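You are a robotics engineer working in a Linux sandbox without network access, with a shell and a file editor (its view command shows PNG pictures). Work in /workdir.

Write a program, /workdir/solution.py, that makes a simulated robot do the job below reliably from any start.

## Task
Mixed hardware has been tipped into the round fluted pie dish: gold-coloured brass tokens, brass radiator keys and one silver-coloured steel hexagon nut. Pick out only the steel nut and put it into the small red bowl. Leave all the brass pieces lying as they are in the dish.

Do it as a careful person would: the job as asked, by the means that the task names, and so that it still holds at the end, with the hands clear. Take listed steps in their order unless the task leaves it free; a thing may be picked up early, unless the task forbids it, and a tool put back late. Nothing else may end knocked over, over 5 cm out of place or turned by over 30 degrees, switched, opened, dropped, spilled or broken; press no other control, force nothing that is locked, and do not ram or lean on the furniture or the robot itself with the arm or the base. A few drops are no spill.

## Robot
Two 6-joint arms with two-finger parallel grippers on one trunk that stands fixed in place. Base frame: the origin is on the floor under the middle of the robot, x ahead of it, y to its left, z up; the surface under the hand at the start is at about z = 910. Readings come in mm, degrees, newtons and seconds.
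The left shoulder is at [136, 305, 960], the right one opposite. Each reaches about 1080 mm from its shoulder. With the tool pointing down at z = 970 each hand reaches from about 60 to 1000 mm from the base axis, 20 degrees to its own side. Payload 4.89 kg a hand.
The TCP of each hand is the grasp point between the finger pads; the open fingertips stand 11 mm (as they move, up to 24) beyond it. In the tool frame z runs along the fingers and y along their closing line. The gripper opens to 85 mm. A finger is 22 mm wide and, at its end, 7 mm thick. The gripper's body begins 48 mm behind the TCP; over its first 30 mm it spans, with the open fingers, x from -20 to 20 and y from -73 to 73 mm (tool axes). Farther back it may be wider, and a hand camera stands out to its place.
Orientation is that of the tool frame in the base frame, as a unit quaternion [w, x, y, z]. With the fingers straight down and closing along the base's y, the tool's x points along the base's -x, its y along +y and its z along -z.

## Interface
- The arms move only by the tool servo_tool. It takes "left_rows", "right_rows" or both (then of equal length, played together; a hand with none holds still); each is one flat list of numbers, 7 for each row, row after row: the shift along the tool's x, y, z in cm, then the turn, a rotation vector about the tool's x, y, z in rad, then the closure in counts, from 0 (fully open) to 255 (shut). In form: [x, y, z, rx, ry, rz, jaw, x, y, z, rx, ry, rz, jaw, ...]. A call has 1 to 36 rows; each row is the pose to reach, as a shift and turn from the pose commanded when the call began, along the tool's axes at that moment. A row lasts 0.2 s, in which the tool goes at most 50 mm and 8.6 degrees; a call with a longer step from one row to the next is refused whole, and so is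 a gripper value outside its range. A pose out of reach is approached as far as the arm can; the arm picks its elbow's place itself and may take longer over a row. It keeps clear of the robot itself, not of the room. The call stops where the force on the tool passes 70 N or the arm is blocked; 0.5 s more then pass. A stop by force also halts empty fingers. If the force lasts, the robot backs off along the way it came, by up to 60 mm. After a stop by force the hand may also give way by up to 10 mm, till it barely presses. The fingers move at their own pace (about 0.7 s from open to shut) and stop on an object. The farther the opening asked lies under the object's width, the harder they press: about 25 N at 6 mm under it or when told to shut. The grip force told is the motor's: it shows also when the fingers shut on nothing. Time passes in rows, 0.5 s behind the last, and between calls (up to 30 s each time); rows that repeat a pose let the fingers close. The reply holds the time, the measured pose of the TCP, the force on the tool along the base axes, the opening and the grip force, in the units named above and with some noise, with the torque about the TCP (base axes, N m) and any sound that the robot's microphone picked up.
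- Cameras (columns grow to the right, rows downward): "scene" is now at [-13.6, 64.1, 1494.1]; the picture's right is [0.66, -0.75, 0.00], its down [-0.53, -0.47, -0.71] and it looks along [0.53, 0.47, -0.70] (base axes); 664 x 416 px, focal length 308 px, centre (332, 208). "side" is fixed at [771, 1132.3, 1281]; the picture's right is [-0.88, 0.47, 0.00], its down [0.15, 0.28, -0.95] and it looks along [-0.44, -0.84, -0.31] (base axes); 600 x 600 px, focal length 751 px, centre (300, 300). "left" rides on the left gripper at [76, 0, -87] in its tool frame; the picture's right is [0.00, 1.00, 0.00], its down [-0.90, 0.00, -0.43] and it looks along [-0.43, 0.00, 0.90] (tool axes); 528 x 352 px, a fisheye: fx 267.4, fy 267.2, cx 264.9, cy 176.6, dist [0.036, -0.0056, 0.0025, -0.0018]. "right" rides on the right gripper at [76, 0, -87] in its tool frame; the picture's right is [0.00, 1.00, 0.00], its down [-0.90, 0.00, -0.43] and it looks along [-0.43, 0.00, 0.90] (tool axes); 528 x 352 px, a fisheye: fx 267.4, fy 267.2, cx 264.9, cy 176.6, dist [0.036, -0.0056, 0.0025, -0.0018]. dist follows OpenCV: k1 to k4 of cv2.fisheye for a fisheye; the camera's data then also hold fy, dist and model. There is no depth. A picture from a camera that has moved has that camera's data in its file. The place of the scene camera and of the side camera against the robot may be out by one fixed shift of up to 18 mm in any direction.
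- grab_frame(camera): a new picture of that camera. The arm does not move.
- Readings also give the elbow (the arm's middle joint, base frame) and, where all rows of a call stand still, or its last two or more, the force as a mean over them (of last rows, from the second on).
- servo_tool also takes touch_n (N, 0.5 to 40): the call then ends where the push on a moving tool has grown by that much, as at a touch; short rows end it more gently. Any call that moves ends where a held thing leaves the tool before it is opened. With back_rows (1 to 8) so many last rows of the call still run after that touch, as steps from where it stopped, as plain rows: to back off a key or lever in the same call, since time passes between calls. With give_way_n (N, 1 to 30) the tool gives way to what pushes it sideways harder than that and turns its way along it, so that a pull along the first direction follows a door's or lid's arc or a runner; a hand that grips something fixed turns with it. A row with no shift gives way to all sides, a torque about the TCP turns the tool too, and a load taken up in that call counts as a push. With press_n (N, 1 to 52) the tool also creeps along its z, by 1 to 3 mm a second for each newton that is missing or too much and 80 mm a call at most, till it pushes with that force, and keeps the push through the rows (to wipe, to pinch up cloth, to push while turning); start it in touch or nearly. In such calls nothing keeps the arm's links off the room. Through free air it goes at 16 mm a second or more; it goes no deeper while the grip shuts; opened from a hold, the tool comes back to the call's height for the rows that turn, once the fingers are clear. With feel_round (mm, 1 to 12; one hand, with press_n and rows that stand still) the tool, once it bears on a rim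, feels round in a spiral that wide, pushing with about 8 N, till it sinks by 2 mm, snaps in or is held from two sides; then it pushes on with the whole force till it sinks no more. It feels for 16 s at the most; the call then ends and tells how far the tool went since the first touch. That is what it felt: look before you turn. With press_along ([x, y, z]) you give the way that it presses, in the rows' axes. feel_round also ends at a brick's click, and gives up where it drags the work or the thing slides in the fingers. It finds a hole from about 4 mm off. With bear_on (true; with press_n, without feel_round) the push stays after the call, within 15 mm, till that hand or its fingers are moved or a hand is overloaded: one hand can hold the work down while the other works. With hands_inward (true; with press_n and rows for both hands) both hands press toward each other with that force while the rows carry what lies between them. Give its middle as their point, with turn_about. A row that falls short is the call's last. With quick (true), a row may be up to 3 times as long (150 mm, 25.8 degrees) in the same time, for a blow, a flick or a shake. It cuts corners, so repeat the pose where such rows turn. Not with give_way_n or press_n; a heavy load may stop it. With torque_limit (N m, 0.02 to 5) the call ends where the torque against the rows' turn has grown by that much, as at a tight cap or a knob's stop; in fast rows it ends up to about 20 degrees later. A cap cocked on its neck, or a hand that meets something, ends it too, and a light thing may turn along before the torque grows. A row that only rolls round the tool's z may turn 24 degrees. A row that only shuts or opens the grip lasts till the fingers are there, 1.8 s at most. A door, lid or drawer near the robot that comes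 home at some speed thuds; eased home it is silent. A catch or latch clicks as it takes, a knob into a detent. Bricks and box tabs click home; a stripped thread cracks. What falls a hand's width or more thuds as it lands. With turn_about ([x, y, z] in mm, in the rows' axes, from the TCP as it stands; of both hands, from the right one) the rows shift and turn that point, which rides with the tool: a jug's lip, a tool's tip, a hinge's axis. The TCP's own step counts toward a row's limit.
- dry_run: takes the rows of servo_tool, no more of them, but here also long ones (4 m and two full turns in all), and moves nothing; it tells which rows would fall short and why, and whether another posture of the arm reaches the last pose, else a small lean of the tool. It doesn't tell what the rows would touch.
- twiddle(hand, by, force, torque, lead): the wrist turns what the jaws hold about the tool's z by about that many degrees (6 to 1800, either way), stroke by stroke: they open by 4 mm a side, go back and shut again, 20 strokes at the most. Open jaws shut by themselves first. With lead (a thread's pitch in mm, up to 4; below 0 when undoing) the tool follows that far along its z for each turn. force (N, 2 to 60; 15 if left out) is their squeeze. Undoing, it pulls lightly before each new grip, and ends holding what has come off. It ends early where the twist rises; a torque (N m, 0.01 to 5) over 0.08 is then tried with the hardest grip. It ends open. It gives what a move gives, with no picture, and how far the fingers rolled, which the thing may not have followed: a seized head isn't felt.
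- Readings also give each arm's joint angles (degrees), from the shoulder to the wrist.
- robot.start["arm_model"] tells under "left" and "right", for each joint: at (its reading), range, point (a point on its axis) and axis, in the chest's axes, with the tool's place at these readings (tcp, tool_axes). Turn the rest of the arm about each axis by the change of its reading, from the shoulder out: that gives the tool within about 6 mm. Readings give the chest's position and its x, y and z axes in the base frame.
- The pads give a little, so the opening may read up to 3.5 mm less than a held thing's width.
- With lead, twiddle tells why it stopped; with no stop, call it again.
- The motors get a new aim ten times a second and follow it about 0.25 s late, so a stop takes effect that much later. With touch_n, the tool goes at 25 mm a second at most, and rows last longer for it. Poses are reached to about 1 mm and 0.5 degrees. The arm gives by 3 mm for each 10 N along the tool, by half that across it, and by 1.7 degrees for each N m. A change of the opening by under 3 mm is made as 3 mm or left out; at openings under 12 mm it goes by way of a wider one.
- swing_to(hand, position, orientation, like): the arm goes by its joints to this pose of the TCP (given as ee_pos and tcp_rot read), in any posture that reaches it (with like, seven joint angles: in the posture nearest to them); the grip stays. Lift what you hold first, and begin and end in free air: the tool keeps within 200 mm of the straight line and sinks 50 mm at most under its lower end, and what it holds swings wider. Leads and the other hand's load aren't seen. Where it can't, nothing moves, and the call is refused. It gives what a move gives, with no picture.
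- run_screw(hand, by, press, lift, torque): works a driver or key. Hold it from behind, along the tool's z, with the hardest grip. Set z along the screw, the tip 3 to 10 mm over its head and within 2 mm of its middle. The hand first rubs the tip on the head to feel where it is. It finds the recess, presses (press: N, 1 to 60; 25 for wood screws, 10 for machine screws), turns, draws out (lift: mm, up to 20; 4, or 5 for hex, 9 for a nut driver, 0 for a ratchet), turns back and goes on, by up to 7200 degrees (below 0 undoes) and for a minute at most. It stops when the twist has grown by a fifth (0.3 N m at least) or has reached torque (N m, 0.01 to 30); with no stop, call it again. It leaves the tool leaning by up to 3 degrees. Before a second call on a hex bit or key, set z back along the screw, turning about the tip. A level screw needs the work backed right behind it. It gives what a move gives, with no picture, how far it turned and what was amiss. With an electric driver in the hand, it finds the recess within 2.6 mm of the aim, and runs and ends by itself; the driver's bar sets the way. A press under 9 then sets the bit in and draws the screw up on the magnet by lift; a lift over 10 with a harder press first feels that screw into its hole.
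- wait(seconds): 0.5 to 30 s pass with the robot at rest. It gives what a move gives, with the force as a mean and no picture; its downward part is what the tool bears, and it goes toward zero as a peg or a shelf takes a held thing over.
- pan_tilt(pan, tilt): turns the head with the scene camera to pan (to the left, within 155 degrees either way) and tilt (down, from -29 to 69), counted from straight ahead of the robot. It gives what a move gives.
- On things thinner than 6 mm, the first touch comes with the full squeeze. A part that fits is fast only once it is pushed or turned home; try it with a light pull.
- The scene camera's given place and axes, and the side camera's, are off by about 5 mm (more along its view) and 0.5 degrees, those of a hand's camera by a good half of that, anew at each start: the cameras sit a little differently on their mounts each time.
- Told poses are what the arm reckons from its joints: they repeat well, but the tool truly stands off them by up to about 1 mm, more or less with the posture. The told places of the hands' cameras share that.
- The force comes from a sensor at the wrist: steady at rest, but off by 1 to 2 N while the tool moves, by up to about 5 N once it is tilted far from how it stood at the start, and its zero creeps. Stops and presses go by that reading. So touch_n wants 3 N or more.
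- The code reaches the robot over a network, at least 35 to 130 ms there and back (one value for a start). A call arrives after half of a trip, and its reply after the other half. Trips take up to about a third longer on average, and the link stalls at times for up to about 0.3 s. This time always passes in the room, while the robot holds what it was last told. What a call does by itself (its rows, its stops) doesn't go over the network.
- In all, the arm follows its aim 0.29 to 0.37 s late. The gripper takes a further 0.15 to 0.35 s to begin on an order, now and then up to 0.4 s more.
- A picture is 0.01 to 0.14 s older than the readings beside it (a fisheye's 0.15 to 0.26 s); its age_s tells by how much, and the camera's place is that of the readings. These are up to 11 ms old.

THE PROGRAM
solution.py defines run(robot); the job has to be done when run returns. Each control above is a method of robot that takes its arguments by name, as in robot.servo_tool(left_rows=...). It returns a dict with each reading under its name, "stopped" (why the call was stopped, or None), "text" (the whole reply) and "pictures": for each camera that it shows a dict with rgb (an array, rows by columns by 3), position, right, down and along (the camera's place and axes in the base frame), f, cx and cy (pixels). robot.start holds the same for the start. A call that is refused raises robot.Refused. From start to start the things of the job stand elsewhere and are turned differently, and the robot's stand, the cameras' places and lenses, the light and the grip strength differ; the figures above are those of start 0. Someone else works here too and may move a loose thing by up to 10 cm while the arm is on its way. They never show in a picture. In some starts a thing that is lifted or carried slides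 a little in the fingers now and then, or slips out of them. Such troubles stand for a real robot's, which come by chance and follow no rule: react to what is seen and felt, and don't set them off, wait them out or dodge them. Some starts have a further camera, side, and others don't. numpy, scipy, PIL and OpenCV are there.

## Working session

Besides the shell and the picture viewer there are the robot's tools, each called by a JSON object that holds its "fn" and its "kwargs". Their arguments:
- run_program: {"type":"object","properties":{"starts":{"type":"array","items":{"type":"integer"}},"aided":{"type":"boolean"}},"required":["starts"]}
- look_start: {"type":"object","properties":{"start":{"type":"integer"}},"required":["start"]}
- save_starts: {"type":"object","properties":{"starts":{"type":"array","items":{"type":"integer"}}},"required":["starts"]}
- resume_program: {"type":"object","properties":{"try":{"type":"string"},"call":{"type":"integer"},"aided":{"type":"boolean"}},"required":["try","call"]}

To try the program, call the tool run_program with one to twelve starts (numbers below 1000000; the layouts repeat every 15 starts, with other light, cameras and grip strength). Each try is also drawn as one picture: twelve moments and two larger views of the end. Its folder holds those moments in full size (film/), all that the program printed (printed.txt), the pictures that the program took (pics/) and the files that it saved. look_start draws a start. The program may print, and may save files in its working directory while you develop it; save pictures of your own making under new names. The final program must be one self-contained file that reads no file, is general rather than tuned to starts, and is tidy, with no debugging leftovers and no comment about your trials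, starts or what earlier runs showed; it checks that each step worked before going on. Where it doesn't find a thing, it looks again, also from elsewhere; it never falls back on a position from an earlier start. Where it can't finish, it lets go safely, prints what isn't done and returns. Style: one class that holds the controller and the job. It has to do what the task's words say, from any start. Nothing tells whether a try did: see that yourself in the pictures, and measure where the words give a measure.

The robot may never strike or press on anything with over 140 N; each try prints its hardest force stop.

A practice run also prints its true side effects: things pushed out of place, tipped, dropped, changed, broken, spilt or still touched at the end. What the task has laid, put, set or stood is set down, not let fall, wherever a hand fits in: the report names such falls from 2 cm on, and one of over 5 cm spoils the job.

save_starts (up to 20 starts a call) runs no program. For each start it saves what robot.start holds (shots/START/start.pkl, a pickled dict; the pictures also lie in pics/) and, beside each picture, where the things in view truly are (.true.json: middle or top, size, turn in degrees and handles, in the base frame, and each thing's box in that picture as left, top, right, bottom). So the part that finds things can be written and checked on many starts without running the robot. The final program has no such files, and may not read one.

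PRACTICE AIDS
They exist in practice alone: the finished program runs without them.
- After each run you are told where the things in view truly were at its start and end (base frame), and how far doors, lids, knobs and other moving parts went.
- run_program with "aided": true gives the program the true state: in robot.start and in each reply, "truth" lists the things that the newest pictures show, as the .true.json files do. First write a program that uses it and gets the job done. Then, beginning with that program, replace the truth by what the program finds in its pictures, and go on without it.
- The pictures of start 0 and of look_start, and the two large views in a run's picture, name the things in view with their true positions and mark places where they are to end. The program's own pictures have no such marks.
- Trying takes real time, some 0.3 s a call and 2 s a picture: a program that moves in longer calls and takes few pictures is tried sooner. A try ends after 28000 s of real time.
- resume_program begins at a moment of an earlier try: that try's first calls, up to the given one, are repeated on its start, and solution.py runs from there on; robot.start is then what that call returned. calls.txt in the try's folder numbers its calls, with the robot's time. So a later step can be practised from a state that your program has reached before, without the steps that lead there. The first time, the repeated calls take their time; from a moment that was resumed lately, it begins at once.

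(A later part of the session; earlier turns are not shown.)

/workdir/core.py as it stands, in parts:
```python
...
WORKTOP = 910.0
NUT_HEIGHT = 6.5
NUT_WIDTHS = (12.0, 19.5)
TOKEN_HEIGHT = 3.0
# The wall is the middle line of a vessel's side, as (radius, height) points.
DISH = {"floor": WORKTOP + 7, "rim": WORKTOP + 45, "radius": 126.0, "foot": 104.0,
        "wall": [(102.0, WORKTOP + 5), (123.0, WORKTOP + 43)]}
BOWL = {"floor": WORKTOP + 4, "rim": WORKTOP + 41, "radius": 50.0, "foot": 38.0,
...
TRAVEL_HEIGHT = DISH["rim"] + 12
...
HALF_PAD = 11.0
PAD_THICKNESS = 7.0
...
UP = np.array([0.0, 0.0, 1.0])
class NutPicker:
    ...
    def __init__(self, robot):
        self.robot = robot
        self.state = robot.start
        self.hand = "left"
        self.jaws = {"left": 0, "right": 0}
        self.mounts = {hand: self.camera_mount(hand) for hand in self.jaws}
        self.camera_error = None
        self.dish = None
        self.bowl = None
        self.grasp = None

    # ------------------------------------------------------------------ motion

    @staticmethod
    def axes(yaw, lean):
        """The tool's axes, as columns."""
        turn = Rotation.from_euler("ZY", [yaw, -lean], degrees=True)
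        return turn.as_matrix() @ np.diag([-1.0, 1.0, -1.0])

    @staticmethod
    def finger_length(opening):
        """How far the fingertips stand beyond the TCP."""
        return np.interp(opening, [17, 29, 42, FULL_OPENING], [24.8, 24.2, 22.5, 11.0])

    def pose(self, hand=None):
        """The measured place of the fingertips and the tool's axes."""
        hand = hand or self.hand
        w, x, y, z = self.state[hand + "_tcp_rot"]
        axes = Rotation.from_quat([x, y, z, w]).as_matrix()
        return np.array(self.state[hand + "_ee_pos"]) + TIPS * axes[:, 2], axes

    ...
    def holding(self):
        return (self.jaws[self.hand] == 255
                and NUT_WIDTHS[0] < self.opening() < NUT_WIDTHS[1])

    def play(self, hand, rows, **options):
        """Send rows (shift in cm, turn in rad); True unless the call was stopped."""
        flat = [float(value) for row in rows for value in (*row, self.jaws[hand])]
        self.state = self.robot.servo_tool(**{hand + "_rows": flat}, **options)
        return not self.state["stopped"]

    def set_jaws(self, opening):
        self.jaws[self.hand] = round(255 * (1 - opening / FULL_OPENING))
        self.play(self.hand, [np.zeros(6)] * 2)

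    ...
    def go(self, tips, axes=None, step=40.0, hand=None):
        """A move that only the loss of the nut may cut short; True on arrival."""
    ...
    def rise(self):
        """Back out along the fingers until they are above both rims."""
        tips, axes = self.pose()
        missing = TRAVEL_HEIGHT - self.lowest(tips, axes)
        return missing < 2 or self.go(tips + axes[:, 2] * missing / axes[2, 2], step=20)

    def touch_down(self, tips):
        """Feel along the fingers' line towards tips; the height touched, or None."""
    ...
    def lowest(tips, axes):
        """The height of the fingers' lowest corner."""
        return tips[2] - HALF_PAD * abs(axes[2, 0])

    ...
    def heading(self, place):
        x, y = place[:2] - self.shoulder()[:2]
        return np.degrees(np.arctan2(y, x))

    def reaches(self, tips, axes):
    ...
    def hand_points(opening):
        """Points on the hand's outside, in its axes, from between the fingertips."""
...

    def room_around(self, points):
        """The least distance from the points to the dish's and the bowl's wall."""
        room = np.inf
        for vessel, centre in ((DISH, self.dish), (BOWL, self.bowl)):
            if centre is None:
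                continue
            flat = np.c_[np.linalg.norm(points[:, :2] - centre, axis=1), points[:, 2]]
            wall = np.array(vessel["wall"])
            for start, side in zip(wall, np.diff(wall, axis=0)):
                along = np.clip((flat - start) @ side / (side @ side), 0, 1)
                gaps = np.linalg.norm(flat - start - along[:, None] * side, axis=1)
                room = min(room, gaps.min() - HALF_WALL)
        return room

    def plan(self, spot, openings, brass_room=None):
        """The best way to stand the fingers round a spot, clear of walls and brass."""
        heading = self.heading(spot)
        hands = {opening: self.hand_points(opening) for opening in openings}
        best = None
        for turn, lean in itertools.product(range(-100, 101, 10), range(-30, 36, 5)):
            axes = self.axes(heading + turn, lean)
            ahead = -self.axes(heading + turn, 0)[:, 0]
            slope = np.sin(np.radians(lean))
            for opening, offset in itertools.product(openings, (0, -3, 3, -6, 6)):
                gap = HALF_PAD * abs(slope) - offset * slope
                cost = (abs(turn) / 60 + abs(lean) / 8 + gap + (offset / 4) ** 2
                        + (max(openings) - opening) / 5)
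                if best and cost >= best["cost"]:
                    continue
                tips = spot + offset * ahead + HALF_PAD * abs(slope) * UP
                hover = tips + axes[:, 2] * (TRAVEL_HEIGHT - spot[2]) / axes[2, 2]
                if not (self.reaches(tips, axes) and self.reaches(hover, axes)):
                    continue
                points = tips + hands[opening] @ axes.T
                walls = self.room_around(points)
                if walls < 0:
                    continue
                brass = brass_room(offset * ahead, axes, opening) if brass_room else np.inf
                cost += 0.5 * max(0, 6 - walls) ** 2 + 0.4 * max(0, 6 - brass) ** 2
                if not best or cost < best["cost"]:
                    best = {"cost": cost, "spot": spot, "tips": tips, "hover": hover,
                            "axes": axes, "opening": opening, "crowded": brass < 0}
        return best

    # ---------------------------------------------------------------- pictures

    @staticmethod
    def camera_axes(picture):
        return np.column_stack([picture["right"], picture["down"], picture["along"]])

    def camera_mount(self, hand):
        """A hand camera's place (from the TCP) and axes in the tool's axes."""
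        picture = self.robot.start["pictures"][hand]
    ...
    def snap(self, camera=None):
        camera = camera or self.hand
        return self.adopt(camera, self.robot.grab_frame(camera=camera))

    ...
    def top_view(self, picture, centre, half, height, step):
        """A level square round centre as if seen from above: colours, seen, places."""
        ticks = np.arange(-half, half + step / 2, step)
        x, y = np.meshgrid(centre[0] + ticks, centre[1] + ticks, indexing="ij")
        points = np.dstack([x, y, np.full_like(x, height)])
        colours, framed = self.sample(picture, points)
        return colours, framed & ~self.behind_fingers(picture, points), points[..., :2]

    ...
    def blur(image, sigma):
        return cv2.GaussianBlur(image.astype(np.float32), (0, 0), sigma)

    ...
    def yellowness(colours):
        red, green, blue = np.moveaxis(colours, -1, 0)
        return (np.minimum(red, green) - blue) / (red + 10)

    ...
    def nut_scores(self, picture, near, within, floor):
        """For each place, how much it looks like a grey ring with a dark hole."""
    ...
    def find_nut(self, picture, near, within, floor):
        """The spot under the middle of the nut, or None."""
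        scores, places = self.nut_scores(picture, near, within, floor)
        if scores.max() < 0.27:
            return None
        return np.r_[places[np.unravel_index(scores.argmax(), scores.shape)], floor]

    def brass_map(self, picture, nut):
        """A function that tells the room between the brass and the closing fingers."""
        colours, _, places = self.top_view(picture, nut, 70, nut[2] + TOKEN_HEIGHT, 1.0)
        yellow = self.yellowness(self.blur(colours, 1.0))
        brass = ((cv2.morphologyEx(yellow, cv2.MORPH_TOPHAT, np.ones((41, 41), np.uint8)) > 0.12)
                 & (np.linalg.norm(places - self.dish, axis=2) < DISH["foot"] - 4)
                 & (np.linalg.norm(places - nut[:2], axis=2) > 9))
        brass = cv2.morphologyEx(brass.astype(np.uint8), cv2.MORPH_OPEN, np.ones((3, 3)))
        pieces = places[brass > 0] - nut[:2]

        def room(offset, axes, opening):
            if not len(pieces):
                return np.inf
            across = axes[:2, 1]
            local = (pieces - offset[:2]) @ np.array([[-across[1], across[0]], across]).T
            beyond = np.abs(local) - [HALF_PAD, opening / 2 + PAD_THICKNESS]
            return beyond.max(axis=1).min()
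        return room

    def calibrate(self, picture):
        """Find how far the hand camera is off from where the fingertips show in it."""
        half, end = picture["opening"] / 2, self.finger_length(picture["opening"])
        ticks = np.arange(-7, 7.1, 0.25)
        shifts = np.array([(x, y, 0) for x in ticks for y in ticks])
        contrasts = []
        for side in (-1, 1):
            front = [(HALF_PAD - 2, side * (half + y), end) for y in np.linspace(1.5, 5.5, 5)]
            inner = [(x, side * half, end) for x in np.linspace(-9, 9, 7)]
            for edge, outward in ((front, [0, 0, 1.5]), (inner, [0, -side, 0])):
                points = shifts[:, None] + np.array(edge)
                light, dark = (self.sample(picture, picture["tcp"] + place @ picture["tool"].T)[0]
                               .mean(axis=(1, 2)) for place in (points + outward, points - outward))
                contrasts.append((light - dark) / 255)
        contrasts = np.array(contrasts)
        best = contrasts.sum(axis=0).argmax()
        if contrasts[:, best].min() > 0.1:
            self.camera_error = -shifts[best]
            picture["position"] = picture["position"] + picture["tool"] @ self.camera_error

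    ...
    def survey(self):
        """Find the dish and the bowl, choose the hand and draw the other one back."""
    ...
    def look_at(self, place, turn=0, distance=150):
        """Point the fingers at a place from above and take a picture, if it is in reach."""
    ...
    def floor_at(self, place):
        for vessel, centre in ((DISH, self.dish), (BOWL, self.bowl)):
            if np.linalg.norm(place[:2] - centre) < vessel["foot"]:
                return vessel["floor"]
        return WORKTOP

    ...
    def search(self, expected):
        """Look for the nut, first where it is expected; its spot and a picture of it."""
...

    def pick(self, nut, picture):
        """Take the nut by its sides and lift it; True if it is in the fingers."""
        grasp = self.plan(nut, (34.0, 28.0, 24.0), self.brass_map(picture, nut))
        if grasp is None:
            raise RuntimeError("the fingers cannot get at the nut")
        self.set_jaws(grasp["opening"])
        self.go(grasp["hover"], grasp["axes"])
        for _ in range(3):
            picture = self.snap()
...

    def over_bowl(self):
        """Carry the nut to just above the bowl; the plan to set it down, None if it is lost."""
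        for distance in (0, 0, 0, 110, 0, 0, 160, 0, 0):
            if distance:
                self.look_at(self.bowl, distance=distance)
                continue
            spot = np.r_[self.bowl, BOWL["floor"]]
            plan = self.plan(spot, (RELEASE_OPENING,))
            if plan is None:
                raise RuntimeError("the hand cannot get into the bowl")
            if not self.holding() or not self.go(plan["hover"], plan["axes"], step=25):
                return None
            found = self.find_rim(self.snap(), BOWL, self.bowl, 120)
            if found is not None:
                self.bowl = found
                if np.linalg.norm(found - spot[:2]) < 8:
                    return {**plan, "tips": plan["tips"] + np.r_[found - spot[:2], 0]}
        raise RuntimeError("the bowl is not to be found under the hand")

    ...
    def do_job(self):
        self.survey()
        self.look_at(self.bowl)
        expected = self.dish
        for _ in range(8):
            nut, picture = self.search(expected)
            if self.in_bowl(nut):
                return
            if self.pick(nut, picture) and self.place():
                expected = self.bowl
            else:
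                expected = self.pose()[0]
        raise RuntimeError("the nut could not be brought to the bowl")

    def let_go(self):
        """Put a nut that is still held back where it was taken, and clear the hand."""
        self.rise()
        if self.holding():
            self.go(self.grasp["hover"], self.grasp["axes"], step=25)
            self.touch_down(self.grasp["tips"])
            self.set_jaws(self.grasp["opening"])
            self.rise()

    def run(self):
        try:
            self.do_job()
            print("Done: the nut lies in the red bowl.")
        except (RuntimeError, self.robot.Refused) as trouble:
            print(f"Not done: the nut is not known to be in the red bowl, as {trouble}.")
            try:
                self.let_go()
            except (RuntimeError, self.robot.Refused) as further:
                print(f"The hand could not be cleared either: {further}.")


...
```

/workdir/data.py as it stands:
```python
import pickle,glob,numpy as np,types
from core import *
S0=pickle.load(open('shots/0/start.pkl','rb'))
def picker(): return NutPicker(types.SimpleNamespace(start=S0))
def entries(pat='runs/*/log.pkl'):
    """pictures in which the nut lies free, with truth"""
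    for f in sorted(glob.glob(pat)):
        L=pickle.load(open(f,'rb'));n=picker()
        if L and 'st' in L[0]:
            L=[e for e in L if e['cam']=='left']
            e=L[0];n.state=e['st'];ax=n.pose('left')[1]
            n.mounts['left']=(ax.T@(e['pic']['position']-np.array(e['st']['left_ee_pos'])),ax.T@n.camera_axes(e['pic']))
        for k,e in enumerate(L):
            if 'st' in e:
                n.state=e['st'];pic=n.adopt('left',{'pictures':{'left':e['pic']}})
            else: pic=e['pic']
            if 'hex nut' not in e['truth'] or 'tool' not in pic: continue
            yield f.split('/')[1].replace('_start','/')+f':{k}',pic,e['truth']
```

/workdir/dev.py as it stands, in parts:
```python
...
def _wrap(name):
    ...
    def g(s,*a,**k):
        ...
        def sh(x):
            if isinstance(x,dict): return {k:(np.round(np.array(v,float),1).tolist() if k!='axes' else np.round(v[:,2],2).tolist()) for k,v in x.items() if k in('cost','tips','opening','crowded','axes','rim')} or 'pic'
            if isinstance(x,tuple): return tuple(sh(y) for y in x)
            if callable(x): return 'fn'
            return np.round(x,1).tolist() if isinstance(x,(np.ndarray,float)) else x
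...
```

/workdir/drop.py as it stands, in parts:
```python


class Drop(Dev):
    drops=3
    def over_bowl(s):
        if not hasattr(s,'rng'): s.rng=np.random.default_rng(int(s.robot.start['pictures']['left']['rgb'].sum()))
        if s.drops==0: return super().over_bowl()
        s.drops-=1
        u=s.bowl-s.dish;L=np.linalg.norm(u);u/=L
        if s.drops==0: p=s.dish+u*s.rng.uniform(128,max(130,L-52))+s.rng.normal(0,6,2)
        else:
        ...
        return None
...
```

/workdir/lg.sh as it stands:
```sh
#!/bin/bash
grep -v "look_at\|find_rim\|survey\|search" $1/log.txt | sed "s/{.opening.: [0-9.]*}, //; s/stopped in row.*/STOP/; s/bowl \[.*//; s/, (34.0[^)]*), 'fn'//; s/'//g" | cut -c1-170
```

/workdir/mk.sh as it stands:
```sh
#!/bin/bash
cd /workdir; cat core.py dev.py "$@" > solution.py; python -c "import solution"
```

```bash
cd /workdir; cat > probe.py <<'E'


class Probe(Dev):
    def do_job(s):
        s.survey(); s.look_at(s.dish); s.set_jaws(0)
        for ang,z in ((0,919),(4,919),(8,919),(12,919),(0,935),(0,950),(-68,919),(180,919),(180,935),(180,950)):
            s.snap(); c=np.array(s.T['pie dish']['centre'][:2]); u=np.array([np.cos(np.radians(ang)),np.sin(np.radians(ang))])
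            ax=s.axes(ang if ang<90 else 0,0); r0=85+(z-919)*0.45
            s.go(np.r_[c+u*r0,max(z,930)],ax); s.go(np.r_[c+u*r0,z],ax)
            d=ax.T@np.r_[u,0]
            s.play('left',[np.r_[d*k*0.05,0,0,0] for k in range(1,36)],touch_n=2.5)
            t=s.pose()[0]; print(ang,z,'edge r %.1f'%((t[:2]-c)@u+11),bool(s.state['stopped']),s.state['left_contact_force'],c)
            s.go(np.r_[c+u*r0,z]); s.go(np.r_[c+u*r0,max(z,930)])
def run(robot):
    Probe(robot).run()
E
./mk.sh probe.py; for s in 221 222 223; do echo == $s; ./lg.sh runs/008_start$s | grep "DROPPED\|plan\|pick\|touch_down\|snap" | awk '/DROPPED/{n++} n>=1' | grep -v snap | head -12; done
```

```text
== 221
  25.1 DROPPED at [ 722.2 -165. ]
  26.6 plan ([719.8, -164.5, 917.0]) -> {cost: 38.7, tips: [722.4, -166.0, 923.3], axes: [0.49, -0.3, -0.82], opening: 24.0, crowded: 1.0} 
  35.7 touch_down ([723.4, -166.0, 923.3],) -> 917.5 
  40.2 pick ([719.8, -164.5, 917.0], {opening: 85.3}) -> False 
  43.6 plan ([724.3, -169.2, 917.0]) -> {cost: 33.0, tips: [719.2, -166.0, 923.3], axes: [0.49, -0.3, -0.82], opening: 24.0, crowded: 0.0} 
  52.8 touch_down ([719.7, -165.5, 923.3],) -> 917.2 
  57.3 pick ([724.3, -169.2, 917.0], {opening: 85.3}) -> False 
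  61.0 plan ([723.8, -170.7, 917.0]) -> {cost: 21.8, tips: [718.7, -167.5, 923.3], axes: [0.49, -0.3, -0.82], opening: 24.0, crowded: 0.0} 
  70.3 touch_down ([720.2, -167.5, 923.3],) -> 916.8 
  75.2 pick ([723.8, -170.7, 917.0], {opening: 85.3}) -> False 
  80.5 plan ([724.2, -171.4, 917.0]) -> {cost: 20.8, tips: [719.1, -168.2, 923.3], axes: [0.49, -0.3, -0.82], opening: 24.0, crowded: 0.0} 
  89.7 touch_down ([719.6, -167.7, 923.3],) -> 916.7 
== 222
  39.5 DROPPED at [752.1 -26.6]
  41.0 plan ([752.4, -26.5, 917.0]) -> {cost: 25.6, tips: [750.1, -28.3, 923.3], axes: [0.46, 0.35, -0.82], opening: 24.0, crowded: 0.0} 
  51.7 touch_down ([750.1, -31.3, 923.3],) -> 917.0 
  56.3 pick ([752.4, -26.5, 917.0], {opening: 84.7}) -> False 
  61.2 plan ([755.3, -27.4, 917.0]) -> {cost: 27.1, tips: [750.5, -31.1, 923.3], axes: [0.46, 0.35, -0.82], opening: 24.0, crowded: 0.0} 
  71.9 touch_down ([750.0, -32.6, 923.3],) -> 917.0 
  76.5 pick ([755.3, -27.4, 917.0], {opening: 85.1}) -> False 
  81.5 plan ([755.1, -27.2, 917.0]) -> {cost: 25.3, tips: [750.4, -30.9, 923.3], axes: [0.46, 0.35, -0.82], opening: 24.0, crowded: 0.0} 
  92.0 touch_down ([749.9, -33.4, 923.3],) -> 917.1 
  96.6 pick ([755.1, -27.2, 917.0], {opening: 85.1}) -> False 
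 101.5 plan ([755.3, -27.1, 917.0]) -> {cost: 25.3, tips: [750.6, -30.7, 923.3], axes: [0.46, 0.35, -0.82], opening: 24.0, crowded: 0.0} 
 112.5 touch_down ([750.1, -33.7, 923.3],) -> 917.0 
== 223
  27.1 DROPPED at [ 685.2 -187.9]
  30.3 plan ([691.8, -144.8, 917.0]) -> {cost: 72.5, tips: [688.8, -144.7, 917.0], axes: [0.0, 0.0, -1.0], opening: 34.0, crowded: 1.0} 
  40.0 touch_down ([690.3, -146.7, 917.0],) -> 916.1 
  44.3 pick ([691.8, -144.8, 917.0], {opening: 85.2}) -> True 
  44.3 plan ([914.0, 82.8, 914.0], (28.0,)) -> {cost: 5.7, tips: [916.7, 81.7, 915.9], axes: [0.16, -0.06, -0.98], opening: 28.0, crowded: 0.0} 
  49.6 DROPPED at [712.2 -17.4]
  51.6 plan ([711.4, -16.0, 917.0]) -> {cost: 17.5, tips: [711.8, -10.0, 921.6], axes: [0.03, 0.42, -0.91], opening: 24.0, crowded: 0.0} 
  62.3 touch_down ([714.3, -9.0, 921.6],) -> 916.7 
  62.3 pick ([711.4, -16.0, 917.0], {opening: 84.8}) -> False 
  66.9 plan ([712.9, -15.9, 917.0]) -> {cost: 22.0, tips: [713.3, -9.9, 920.8], axes: [0.02, 0.34, -0.94], opening: 24.0, crowded: 0.0} 
  77.4 touch_down ([712.8, -8.9, 920.8],) -> 916.8 
  81.8 pick ([712.9, -15.9, 917.0], {opening: 85.2}) -> True 
```

{"fn": "run_program", "kwargs": {"starts": [225], "aided": true}}

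```text
start 225: the program ran to its end; ended at 96 s after 63 calls; force stops 0; side effects: none; picture: runs/009_start225/film.png
truly, at the start (base frame, mm): hex nut middle [490.0, 420.0, 920.0], turned 0.0 degrees; dip bowl middle [464.0, 685.0, 930.0], turned -143.0 degrees; radiator key middle [428.0, 461.0, 921.0], turned 140.0 degrees; dryer token middle [430.0, 390.0, 918.0], turned 0.0 degrees; pie dish middle [490.0, 420.0, 932.0], turned 0.0 degrees; dryer token middle [490.0, 485.0, 918.0], turned 0.0 degrees; dryer token middle [490.0, 355.0, 918.0], turned 0.0 degrees; radiator key middle [553.0, 460.0, 921.0], turned 30.0 degrees; dryer token middle [550.0, 390.0, 918.0], turned 0.0 degrees; fridge door middle [528.0, -344.0, 1262.0], turned to 0.0 degrees (shut 0.0, open 112.0); kitchen scale tare button middle [664.0, 415.0, 929.0], slid to -0.0 (shut 0.0, open 2.0)
truly, at the end (base frame, mm): hex nut middle [490.0, 420.0, 920.0], turned 0.0 degrees; dip bowl middle [464.0, 685.0, 930.0], turned -143.0 degrees; dryer token middle [430.0, 390.0, 918.0], turned 0.0 degrees; radiator key middle [428.0, 461.0, 921.0], turned 140.0 degrees; pie dish middle [490.0, 420.0, 932.0], turned 0.0 degrees; dryer token middle [490.0, 355.0, 918.0], turned 0.0 degrees; dryer token middle [490.0, 485.0, 918.0], turned 0.0 degrees; dryer token middle [550.0, 390.0, 918.0], turned 0.0 degrees; radiator key middle [553.0, 460.0, 921.0], turned 30.0 degrees; kitchen scale tare button middle [664.0, 415.0, 929.0], slid to -0.0 (shut 0.0, open 2.0); bowl cupboard drawer middle [539.0, 298.0, 755.0], slid to 0.0 (shut 0.0, open 400.0); kitchen scale middle [750.0, 470.0, 919.0], turned -90.0 degrees; bean measure middle [680.0, 655.0, 950.0],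 turned 0.0 degrees; lettuce heart middle [682.0, 185.0, 933.0], turned 8.0 degrees; wooden spoon middle [756.0, 338.0, 916.0], turned 0.0 degrees; fridge door middle [528.0, -344.0, 1262.0], turned to 0.0 degrees (shut 0.0, open 112.0)
truly, parts that move: fridge door turns from 0 (shut) to 112 (open) degrees: 0 at the start, 0 to 0 on the way, 0 at the end; kitchen scale tare button slides from 0 (shut) to 2 (open) mm: -0 at the start, -0 to -0 on the way, -0 at the end; bowl cupboard drawer slides from 0 (shut) to 400 (open) mm: 0 at the start, 0 to 0 on the way, 0 at the end; coffee mill crank turns from 0 (shut) to 360 (open) degrees: -0 at the start, -0 to -0 on the way, -0 at the end
0 919 edge r 104.3 True [-0.4, 0.0, 0.2] [490. 420.]
4 919 edge r 103.5 True [-0.8, -0.4, -0.2] [490. 420.]
8 919 edge r 103.7 True [-0.4, 0.0, 0.0] [490. 420.]
12 919 edge r 103.5 True [-0.7, 0.0, -0.5] [490. 420.]
0 935 edge r 112.1 True [-0.5, 0.2, 0.3] [490. 420.]
0 950 edge r 119.1 True [-0.5, 0.3, 0.1] [490. 420.]
-68 919 edge r 103.3 True [0.0, 0.5, 0.6] [490. 420.]
180 919 edge r 103.5 True [0.5, -0.2, 0.3] [490. 420.]
180 935 edge r 110.8 True [0.6, 0.0, 0.2] [490. 420.]
180 950 edge r 118.7 True [0.8, 0.5, 0.1] [490. 420.]
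Done: the nut lies in the red bowl.
t 96.3 pics 11 picks 0
```

```bash
cd /workdir; python - <<'E'
s=open('core.py').read()
s=s.replace('"wall": [(102.0, WORKTOP + 5), (123.0, WORKTOP + 43)]','"wall": [(105.0, WORKTOP + 5), (124.0, WORKTOP + 43)]')
s=s.replace('NUT_HEIGHT = 6.5\n','NUT_HEIGHT = 6.5\nNUT_RADIUS = 8.0\n')
s=s.replace('"radius": 126.0, "foot": 104.0','"radius": 126.0, "foot": 103.0')
s=s.replace("        self.grasp = None\n","        self.grasps = []\n")
old=s[s.index("    def plan("):s.index("    # ---------------------------------------------------------------- pictures")]
new='''    def stances(self, spot):
        """The hand's poses at a spot, for each yaw with the least lean that reaches."""
        for turn in range(-100, 101, 10):
            yaw = self.heading(spot) + turn
            for lean in sorted(range(-30, 31, 2), key=abs):
                axes = self.axes(yaw, lean)
                hover = spot + axes[:, 2] * (TRAVEL_HEIGHT - spot[2]) / axes[2, 2]
                ahead = -self.axes(yaw, 0)[:, 0]
                if all(self.reaches(hover + side * ahead, axes) for side in (-8, 8)):
                    yield turn, axes, ahead
                    break

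    def plan(self, spot, openings, brass=None):
        """The best way to stand the fingers round a spot, clear of walls and brass."""
        plans = []
        for turn, axes, ahead in self.stances(spot):
            slope = axes[:, 2] @ ahead
            repeats = sum(np.linalg.norm(grasp["spot"] - spot) < 10
                          and abs(grasp["axes"][:, 1] @ axes[:, 1]) > 0.95 for grasp in self.grasps)
            for opening, offset in itertools.product(openings, range(-8, 9, 2)):
                tips = spot + offset * ahead + HALF_PAD * abs(slope) * UP
                walls = self.wall_room(tips + self.hand_points(opening) @ axes.T)
                under_pads = HALF_PAD * abs(slope) - offset * slope
                if walls < -2 or (brass is not None and under_pads > NUT_HEIGHT - 2.5):
                    continue
                room = self.brass_room(brass, tips, axes, opening)
                cost = (abs(turn) / 60 + 8 * abs(slope) + under_pads ** 2 / 3 + 4 * repeats
                        + (offset / 7) ** 2 + (offset / 5) ** 4 + (max(openings) - opening) / 5
                        + 0.5 * max(0, 4 - walls) ** 2 + 0.4 * max(0, 5 - room) ** 2)
                hover = tips + axes[:, 2] * (TRAVEL_HEIGHT - spot[2]) / axes[2, 2]
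                plans.append({"cost": cost, "spot": spot, "tips": tips, "hover": hover,
                              "axes": axes, "opening": opening, "crowded": room < 0})
        return min(plans, key=lambda plan: plan["cost"], default=None)

'''
s=s.replace(old,new)
s=s.replace("    def room_around(self, points):","    def wall_room(self, points):")
s=s.replace('''            if centre is None:
                continue
            flat''','''            flat''')
s=s.replace('''    def stances(self''','''    @staticmethod
    def brass_room(brass, tips, axes, opening):
        """The least distance from the brass to the patch that the closing fingers sweep."""
        if brass is None or not len(brass):
            return np.inf
        across = axes[:2, 1]
        local = (brass - tips[:2]) @ np.array([[-across[1], across[0]], across]).T
        return (np.abs(local) - [HALF_PAD, opening / 2 + PAD_THICKNESS]).max(axis=1).min()

    def stances(self''')
old=s[s.index("    def brass_map"):s.index("    def calibrate")]
new='''    def find_brass(self, picture, nut):
        """The places on the dish's floor round the nut that brass covers."""
        colours, _, places = self.top_view(picture, nut, 70, nut[2] + TOKEN_HEIGHT, 1.0)
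        yellow = self.yellowness(self.blur(colours, 1.0))
        brass = ((cv2.morphologyEx(yellow, cv2.MORPH_TOPHAT, np.ones((41, 41), np.uint8)) > 0.12)
                 & (np.linalg.norm(places - self.dish, axis=2) < DISH["foot"] - 4)
                 & (np.linalg.norm(places - nut[:2], axis=2) > NUT_RADIUS + 2))
        return places[cv2.morphologyEx(brass.astype(np.uint8), cv2.MORPH_OPEN, np.ones((3, 3))) > 0]

'''
s=s.replace(old,new)
old=s[s.index("    def pick("):s.index("    def over_bowl")]
new='''    def straddle(self, grasp):
        """Stand the open fingers on the floor, with the nut between them; True if they do."""
        nut = grasp["spot"]
        self.set_jaws(grasp["opening"])
        self.go(grasp["hover"], grasp["axes"])
        for _ in range(3):
            picture = self.snap()
            if self.camera_error is None:
                self.calibrate(picture)
            nut = self.find_nut(picture, nut, 14, nut[2])
            if nut is None:
                return False
            grasp.update(tips=grasp["tips"] + nut - grasp["spot"], spot=nut.copy())
            floor = self.touch_down(grasp["tips"])
            if floor is None:
                return False
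            if floor - nut[2] > NUT_HEIGHT - 2.5:
                if self.floor_at(nut) != WORKTOP:
                    return False
                nut[2] = floor
            nut = self.find_nut(self.snap(), nut, 20, nut[2])
            if nut is None:
                return False
            if np.linalg.norm(nut[:2] - grasp["spot"][:2]) < 4:
                return True
            self.rise()
        return False

    def pick(self, nut, picture):
        """Take the nut by its sides and lift it; True if it shows between the fingers."""
        # A nut that seems to lie in the dish's wall shows that the dish stands farther out.
        outward = nut[:2] - self.dish
        too_far = np.linalg.norm(outward) + NUT_RADIUS - DISH["foot"]
        if 0 < too_far < NUT_RADIUS:
            self.dish = self.dish + too_far * outward / np.linalg.norm(outward)
        grasp = self.plan(nut, (34.0, 28.0, 24.0), self.find_brass(picture, nut))
        if grasp is None:
            raise RuntimeError("the fingers cannot get at the nut")
        self.grasps.append(grasp)
        if not self.straddle(grasp):
            return False
        # The fingers lengthen as they shut, and must pass over any token in their way.
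        tips, axes = self.pose()
        lift = self.finger_length(0) - self.finger_length(grasp["opening"])
        if grasp["crowded"]:
            lift += np.clip(grasp["spot"][2] + TOKEN_HEIGHT - self.lowest(tips, axes), 0, None)
        self.go(tips + lift * UP)
        self.set_jaws(0)
        if not self.holding():
            self.set_jaws(grasp["opening"])
            return False
        tips = self.pose()[0]
        if not self.rise():
            return False
        held = grasp["spot"] + self.pose()[0] - tips
        if self.find_nut(self.snap(), held, 12, held[2]) is None:
            self.put_back()
        return self.holding()

    def put_back(self):
        """Set what the fingers hold down where it was taken."""
        grasp = self.grasps[-1]
        self.go(grasp["hover"], grasp["axes"], step=25)
        self.touch_down(grasp["tips"])
        self.set_jaws(grasp["opening"])

'''
s=s.replace(old,new)
old=s[s.index("        if self.holding():\n            self.go(self.grasp["):s.index("    def run(self)")]
s=s.replace(old,'''        if self.holding():
            self.put_back()
            self.rise()

''')
open('core.py','w').write(s)
d=open('dev.py').read()
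d=d.replace("if callable(x): return 'fn'","if isinstance(x,np.ndarray) and x.ndim>1: return len(x)").replace("np.round(v[:,2],2).tolist())","np.round([np.degrees(np.arctan2(-v[0,1],v[1,1])),np.degrees(np.arcsin(v[2,0]))]).tolist())")
open('dev.py','w').write(d)
E
cat > t12.py <<'E'
from data import *
import time
n=picker();R=[]
for name,pic,T in entries():
    t=np.array(T['hex nut']['centre'])
    if not 12<pic['opening']<20: continue
    sc,pl=n.nut_scores(pic,t,12,t[2]-3);R.append((round(float(sc.max()),2),name))
print(len(R),sorted(R)[:8])
n.dish=np.array([714.,-49]);n.bowl=np.array([911.,90]);n.hand='left'
for a in range(0,360,45):
    p=np.r_[n.dish+95*np.array([np.cos(np.radians(a)),np.sin(np.radians(a))]),917];t0=time.time()
    g=n.plan(p,(34.,28.,24.),np.zeros((0,2)));v=g['axes']
    print(a,round(g['cost'],1),g['opening'],(g['tips']-p).round(1),np.round([np.degrees(np.arctan2(-v[0,1],v[1,1])),np.degrees(np.arcsin(v[2,0]))]),round(time.time()-t0,2))
for b in ([911,32],[837,37],[955,198],[990,60],[464,685]):
    n.bowl=np.array(b,float);n.dish=np.array([679.,-85]);p=np.r_[b,914.];g=n.plan(p,(28.,));v=g['axes'] if g else None
    print(b,g and (round(g['cost'],1),(g['tips']-p).round(1),np.round([np.degrees(np.arctan2(-v[0,1],v[1,1])),np.degrees(np.arcsin(v[2,0]))]),round(n.wall_room(g['tips']+n.hand_points(28.)@v.T),1)))
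E
python t12.py
```

```text
68 [(-0.26, '003/111:3'), (-0.24, '003/105:3'), (-0.08, '003/101:3'), (0.13, '003/108:3'), (0.16, '002/10:7'), (0.36, '003/107:7'), (0.42, '003/110:3'), (0.43, '003/109:4')]
0 10.9 24.0 [-6.   0.2  1.1] [-2. -6.] 0.1
45 14.5 24.0 [-6.  -5.2  0. ] [41.  0.] 0.1
90 11.2 24.0 [ 0. -6.  0.] [-90.   0.] 0.1
135 10.7 24.0 [ 4.3 -4.2  0. ] [-44.   0.] 0.1
180 10.7 24.0 [ 6. -0.  0.] [-0.  0.] 0.1
225 13.8 24.0 [5.4 5.9 0. ] [-132.    0.] 0.1
270 10.8 24.0 [0.1 6.  0.4] [-91.  -2.] 0.1
315 10.4 24.0 [-4.1  4.4  1.5] [-47.  -8.] 0.09
[911, 32] (np.float64(4.7), array([ 3.6, -1.7,  2.7]), array([-25., -14.]), np.float64(2.5))
[837, 37] (np.float64(0.3), array([0. , 0. , 0.4]), array([-26.,  -2.]), np.float64(5.3))
[955, 198] (np.float64(3.5), array([ 3.9, -1. ,  2.3]), array([-14., -12.]), np.float64(3.2))
[990, 60] (np.float64(15.5), array([ 5.6, -2.2,  4.5]), array([-21., -24.]), np.float64(-0.0))
[464, 685] (np.float64(0.0), array([0., 0., 0.]), array([33.,  0.]), np.float64(5.8))
```

```bash
cd /workdir; cat > t13.py <<'E'
from data import *
n=picker();R=[];B=[]
for name,pic,T in entries():
    t=np.array(T['hex nut']['centre'])
    if not 12<pic['opening']<20 or t[2]<940: continue
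    sc,pl=n.nut_scores(pic,t,12,t[2]-3)
    col,seen,pl=n.top_view(pic,t,5,t[2]+3,0.5)
    R.append((round(float(sc.max()),2),name,n.top_view(pic,t,20,t[2]+3,0.25)[0].astype('u1'),np.median(n.yellowness(col))))
R.sort(key=lambda r:r[0])
print('held yellowness',np.percentile([r[3] for r in R],[0,50,95,100]).round(2))
ims=[]
for r in R[:16]:
    im=np.ascontiguousarray(r[2]);cv2.putText(im,f'{r[0]} y{r[3]:.2f}',(2,12),0,0.45,(0,255,0),1);ims.append(im)
cv2.imwrite('s.png',np.vstack([np.hstack(ims[i:i+8]) for i in (0,8)])[:,:,::-1])
for name,pic,T in entries():
    if pic['position'][2]>1100: continue
    for k in('dryer token','radiator key'):
        t=np.array(T[k]['centre']);col,seen,pl=n.top_view(pic,t,4,t[2]+2,0.5)
        if seen.all():B.append(np.median(n.yellowness(col)))
print('brass yellowness',len(B),np.percentile(B,[0,5,25,50,100]).round(2))
E
python t13.py
```

```text
held yellowness [-0.36 -0.1   0.    0.04]
brass yellowness 110 [0.1  0.23 0.36 0.41 0.45]
```

View /workdir/s.png

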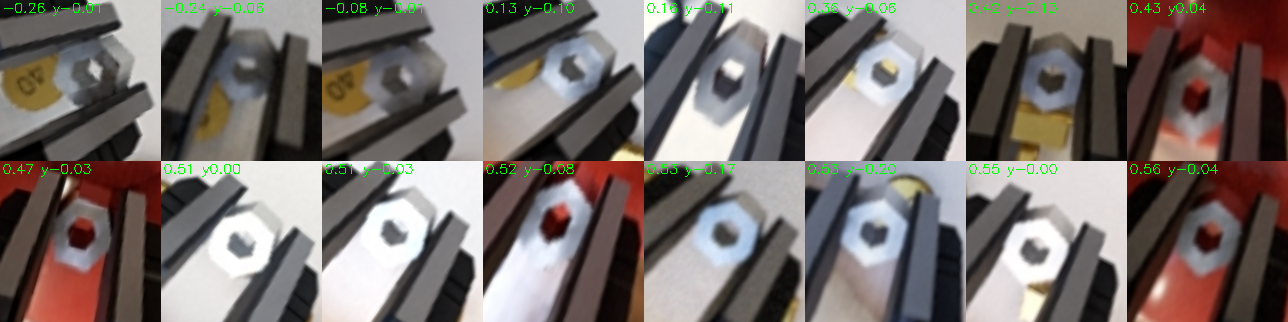

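```bash
cd /workdir; python - <<'E'
s=open('core.py').read()
old=s[s.index("        held = grasp[\"spot\"] + self.pose()[0] - tips"):s.index("    def put_back")]
new='''        held = grasp["spot"] + self.pose()[0] - tips
        colours = self.top_view(self.snap(), held, 4, held[2] + NUT_HEIGHT, 0.5)[0]
        if np.median(self.yellowness(colours)) > 0.15:
            self.put_back()
        return self.holding()

'''
s=s.replace(old,new).replace("True if it shows between the fingers","True if the fingers hold steel")
s=s.replace("for _ in range(8):\n            nut, picture","for _ in range(10):\n            nut, picture")
open('core.py','w').write(s)
E
sed -i 's/drops=3/drops=4/' drop.py; ./mk.sh drop.py
cat > dl.sh <<'E'
#!/bin/bash
for d in runs/$1*; do echo "== $d"; python - $d <<'P'
import re,sys
t=open(sys.argv[1]+'/log.txt').read().split('\n');out='';nut='';op=''
for l in t:
    m=re.search(r'true nut (\[.*?\]) (\d+)',l)
    if m: nut=m.group(1).replace('.0','')+' t'+m.group(2)
    m=re.search(r'open ([\d.]+)',l)
    if m: op=m.group(1)
    if 'DROPPED' in l: print(out); out='DROP '
    if ' look_at ' in l: out+='L'
    m=re.search(r" plan \((\[.*?\]), \(34.*-> (.*)",l)
    if m: out+=f"\n   nut {nut} est {m.group(1)} "+re.sub(r"[{}']|cost': |tips|axes|opening|crowded|: ",'',m.group(2))
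    m=re.search(r'touch_down.*-> (\S+)',l)
    if m: out+=' T'+m.group(1)
    if 'inside_bowl' in l: out+=' in'+l.split('->')[1].strip()
    m=re.search(r' pick .*-> (\S+)',l)
    if m: out+=f' {m.group(1)} w{op} '
print(out,'END',nut)
P
done
E
chmod +x dl.sh
```

```text
(no output)
```

{"fn": "run_program", "kwargs": {"starts": [220,221,222,224], "aided": true}}

```text
start 220: the program ran to its end; ended at 163 s after 109 calls; force stops 0; side effects: none; picture: runs/010_start220/film.png
truly, at the start (base frame, mm): hex nut middle [679.0, -85.0, 920.0], turned -45.0 degrees; dip bowl middle [911.0, 32.0, 930.0], turned 156.0 degrees; dryer token middle [633.0, -131.0, 918.0], turned -45.0 degrees; dryer token middle [615.0, -63.0, 918.0], turned -45.0 degrees
truly, at the end (base frame, mm): hex nut middle [848.0, 8.0, 913.0], turned -11.0 degrees; dip bowl middle [911.0, 32.0, 930.0], turned 156.0 degrees; dryer token middle [725.0, -39.0, 918.0], turned -45.0 degrees; radiator key middle [752.0, -101.0, 921.0], turned -15.0 degrees; bean measure middle [979.0, -53.0, 950.0], turned -45.0 degrees; radiator key middle [664.0, -11.0, 921.0], turned 95.0 degrees; pie dish middle [679.0, -85.0, 932.0], turned -45.0 degrees; dryer token middle [700.0, -148.0, 918.0], turned -45.0 degrees; kitchen scale tare button middle [798.0, -211.0, 929.0], slid to -0.0 (shut 0.0, open 2.0); dryer token middle [615.0, -63.0, 918.0], turned -45.0 degrees; kitchen scale middle [898.0, -233.0, 919.0], turned -135.0 degrees; dryer token middle [633.0, -131.0, 918.0], turned -45.0 degrees; worktop sponge middle [1075.0, 99.0, 925.0]; coffee mill crank middle [1083.0, -48.0, 1106.0], turned to -0.0 degrees (shut 0.0, open 360.0); coffee mill drawer middle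 [1116.0, 16.0, 941.0], slid to 0.0 (shut 0.0, open 85.0); hand coffee mill middle [1131.0, 0.0, 992.0], turned -135.0 degrees
truly, parts that move: coffee mill crank turns from 0 (shut) to 360 (open) degrees: -0 at the start, -0 to -0 on the way, -0 at the end; coffee mill drawer slides from 0 (shut) to 85 (open) mm: 0 at the start, 0 to 0 on the way, 0 at the end; kitchen scale tare button slides from 0 (shut) to 2 (open) mm: -0 at the start, -0 to -0 on the way, -0 at the end; bowl cupboard drawer slides from 0 (shut) to 400 (open) mm: 0 at the start, 0 to 0 on the way, 0 at the end
Not done: the nut is not known to be in the red bowl, as the nut could not be brought to the bowl.
t 162.6 pics 34 picks 10

start 221: the program ran to its end; ended at 174 s after 116 calls; force stops 1, the hardest at 70 N; side effects: none; picture: runs/010_start221/film.png
truly, at the start (base frame, mm): hex nut middle [643.0, -120.0, 920.0], turned -45.0 degrees; dip bowl middle [826.0, 107.0, 930.0], turned 159.0 degrees; radiator key middle [628.0, -47.0, 921.0], turned 95.0 degrees; dryer token middle [580.0, -99.0, 918.0], turned -45.0 degrees; dryer token middle [598.0, -166.0, 918.0], turned -45.0 degrees; dryer token middle [689.0, -74.0, 918.0], turned -45.0 degrees; pie dish middle [643.0, -120.0, 932.0], turned -45.0 degrees
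truly, at the end (base frame, mm): hex nut middle [720.0, 0.0, 918.0], turned -86.0 degrees; dip bowl middle [826.0, 107.0, 930.0], turned 159.0 degrees; worktop sponge middle [1039.0, 64.0, 925.0]; bean measure middle [944.0, -88.0, 950.0], turned -45.0 degrees; dryer token middle [689.0, -74.0, 918.0], turned -45.0 degrees; coffee mill crank middle [1047.0, -84.0, 1106.0], turned to -0.0 degrees (shut 0.0, open 360.0); radiator key middle [629.0, -47.0, 921.0], turned 95.0 degrees; radiator key middle [716.0, -137.0, 921.0], turned -15.0 degrees; coffee mill drawer middle [1081.0, -20.0, 941.0], slid to 0.0 (shut 0.0, open 85.0); hand coffee mill middle [1096.0, -35.0, 992.0], turned -135.0 degrees; pie dish middle [643.0, -120.0, 932.0], turned -45.0 degrees; glass middle [1153.0, 120.0, 955.0], turned -45.0 degrees; dryer token middle [580.0, -99.0, 918.0], turned -45.0 degrees; dryer token middle [665.0, -184.0, 918.0], turned -45.0 degrees; baking chest top drawer middle [1017.0, 184.0, 755.0], slid to 0.0 (shut 0.0, open 400.0); dryer token middle [598.0, -166.0, 918.0], turned -45.0 degrees
truly, parts that move: coffee mill crank turns from 0 (shut) to 360 (open) degrees: -0 at the start, -0 to -0 on the way, -0 at the end; coffee mill drawer slides from 0 (shut) to 85 (open) mm: 0 at the start, 0 to 0 on the way, 0 at the end; kitchen scale tare button slides from 0 (shut) to 2 (open) mm: -0 at the start, -0 to -0 on the way, -0 at the end; bowl cupboard drawer slides from 0 (shut) to 400 (open) mm: 0 at the start, 0 to 0 on the way, 0 at the end; baking chest top drawer slides from 0 (shut) to 400 (open) mm: 0 at the start, 0 to 0 on the way, 0 at the end
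STOP 71.9 stopped in row 1 (left hand): the force on the tool passed its limit at 70 N (the readings are from after the stop); the commanded pose is now the measured one
Not done: the nut is not known to be in the red bowl, as the nut is nowhere to be seen.
t 173.7 pics 37 picks 8

start 222: the program ran to its end; ended at 112 s after 78 calls; force stops 0; side effects: none; picture: runs/010_start222/film.png
truly, at the start (base frame, mm): hex nut middle [679.0, -85.0, 920.0], turned -45.0 degrees; dip bowl middle [837.0, 177.0, 930.0], turned 86.0 degrees; dryer token middle [633.0, -131.0, 918.0], turned -45.0 degrees; dryer token middle [615.0, -64.0, 918.0], turned -45.0 degrees; pie dish middle [679.0, -85.0, 932.0], turned -45.0 degrees; radiator key middle [664.0, -12.0, 921.0], turned 95.0 degrees; dryer token middle [700.0, -148.0, 918.0], turned -45.0 degrees; dryer token middle [725.0, -39.0, 918.0], turned -45.0 degrees; radiator key middle [752.0, -101.0, 921.0], turned -15.0 degrees; lettuce heart middle [649.0, -387.0, 933.0], turned -37.0 degrees; lettuce heart middle [596.0, -440.0, 933.0], turned -51.0 degrees
truly, at the end (base frame, mm): hex nut middle [836.0, 172.0, 918.0], turned 102.0 degrees; dip bowl middle [837.0, 177.0, 930.0], turned 86.0 degrees; dryer token middle [725.0, -39.0, 918.0], turned -45.0 degrees; worktop sponge middle [1075.0, 99.0, 925.0]; radiator key middle [664.0, -12.0, 921.0], turned 95.0 degrees; bean measure middle [979.0, -53.0, 950.0], turned -45.0 degrees; radiator key middle [752.0, -101.0, 921.0], turned -15.0 degrees; coffee mill crank middle [1083.0, -49.0, 1106.0], turned to -0.0 degrees (shut 0.0, open 360.0); pie dish middle [679.0, -85.0, 932.0], turned -45.0 degrees; coffee mill drawer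 middle [1116.0, 15.0, 941.0], slid to 0.0 (shut 0.0, open 85.0); dryer token middle [615.0, -64.0, 918.0], turned -45.0 degrees; hand coffee mill middle [1131.0, 0.0, 992.0], turned -135.0 degrees; glass middle [1188.0, 156.0, 955.0], turned -45.0 degrees; dryer token middle [700.0, -148.0, 918.0], turned -45.0 degrees; baking chest top drawer middle [1052.0, 219.0, 755.0], slid to 0.0 (shut 0.0, open 400.0); dryer token middle [633.0, -131.0, 918.0], turned -45.0 degrees
truly, parts that move: coffee mill crank turns from 0 (shut) to 360 (open) degrees: -0 at the start, -0 to -0 on the way, -0 at the end; coffee mill drawer slides from 0 (shut) to 85 (open) mm: 0 at the start, 0 to 0 on the way, 0 at the end; baking chest top drawer slides from 0 (shut) to 400 (open) mm: 0 at the start, 0 to 0 on the way, 0 at the end; kitchen scale tare button slides from 0 (shut) to 2 (open) mm: -0 at the start, -0 to -0 on the way, -0 at the end; bowl cupboard drawer slides from 0 (shut) to 400 (open) mm: 0 at the start, 0 to 0 on the way, 0 at the end
Done: the nut lies in the red bowl.
t 112.3 pics 24 picks 5

start 224: the program ran to its end; ended at 176 s after 109 calls; force stops 0; side effects: none; picture: runs/010_start224/film.png
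truly, at the start (base frame, mm): hex nut middle [714.0, -49.0, 920.0], turned -45.0 degrees; dip bowl middle [826.0, 223.0, 930.0], turned -44.0 degrees; dryer token middle [668.0, -95.0, 918.0], turned -45.0 degrees; dryer token middle [651.0, -28.0, 918.0], turned -45.0 degrees; pie dish middle [714.0, -49.0, 932.0], turned -45.0 degrees; dryer token middle [735.0, -113.0, 918.0], turned -45.0 degrees; lettuce heart middle [684.0, -351.0, 933.0], turned -37.0 degrees; lettuce heart middle [631.0, -405.0, 933.0], turned -51.0 degrees; radiator key middle [699.0, 24.0, 921.0], turned 95.0 degrees; radiator key middle [787.0, -66.0, 921.0], turned -15.0 degrees; dryer token middle [760.0, -3.0, 918.0], turned -45.0 degrees
truly, at the end (base frame, mm): hex nut middle [830.0, 222.0, 918.0], turned 84.0 degrees; dip bowl middle [826.0, 223.0, 930.0], turned -44.0 degrees; dryer token middle [760.0, -3.0, 918.0], turned -45.0 degrees; radiator key middle [699.0, 24.0, 921.0], turned 95.0 degrees; radiator key middle [786.0, -65.0, 921.0], turned -13.0 degrees; pie dish middle [714.0, -49.0, 932.0], turned -45.0 degrees; bean measure middle [1015.0, -17.0, 950.0], turned -45.0 degrees; worktop sponge middle [1110.0, 135.0, 925.0]; dryer token middle [651.0, -28.0, 918.0], turned -45.0 degrees; coffee mill crank middle [1118.0, -13.0, 1106.0], turned to -0.0 degrees (shut 0.0, open 360.0); dryer token middle [735.0, -113.0, 918.0], turned -45.0 degrees; dryer token middle [668.0, -95.0, 918.0], turned -45.0 degrees; coffee mill drawer middle [1151.0, 51.0, 941.0], slid to 0.0 (shut 0.0, open 85.0); hand coffee mill middle [1167.0, 36.0, 992.0], turned -135.0 degrees; glass middle [1223.0, 191.0, 955.0], turned -45.0 degrees; baking chest top drawer middle [1088.0, 255.0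, 755.0], slid to 0.0 (shut 0.0, open 400.0)
truly, parts that move: coffee mill crank turns from 0 (shut) to 360 (open) degrees: -0 at the start, -0 to -0 on the way, -0 at the end; coffee mill drawer slides from 0 (shut) to 85 (open) mm: 0 at the start, 0 to 0 on the way, 0 at the end; kitchen scale tare button slides from 0 (shut) to 2 (open) mm: -0 at the start, -0 to -0 on the way, -0 at the end; bowl cupboard drawer slides from 0 (shut) to 400 (open) mm: 0 at the start, 0 to 0 on the way, 0 at the end; baking chest top drawer slides from 0 (shut) to 400 (open) mm: 0 at the start, 0 to 0 on the way, 0 at the end
Done: the nut lies in the red bowl.
t 176.4 pics 35 picks 9
```

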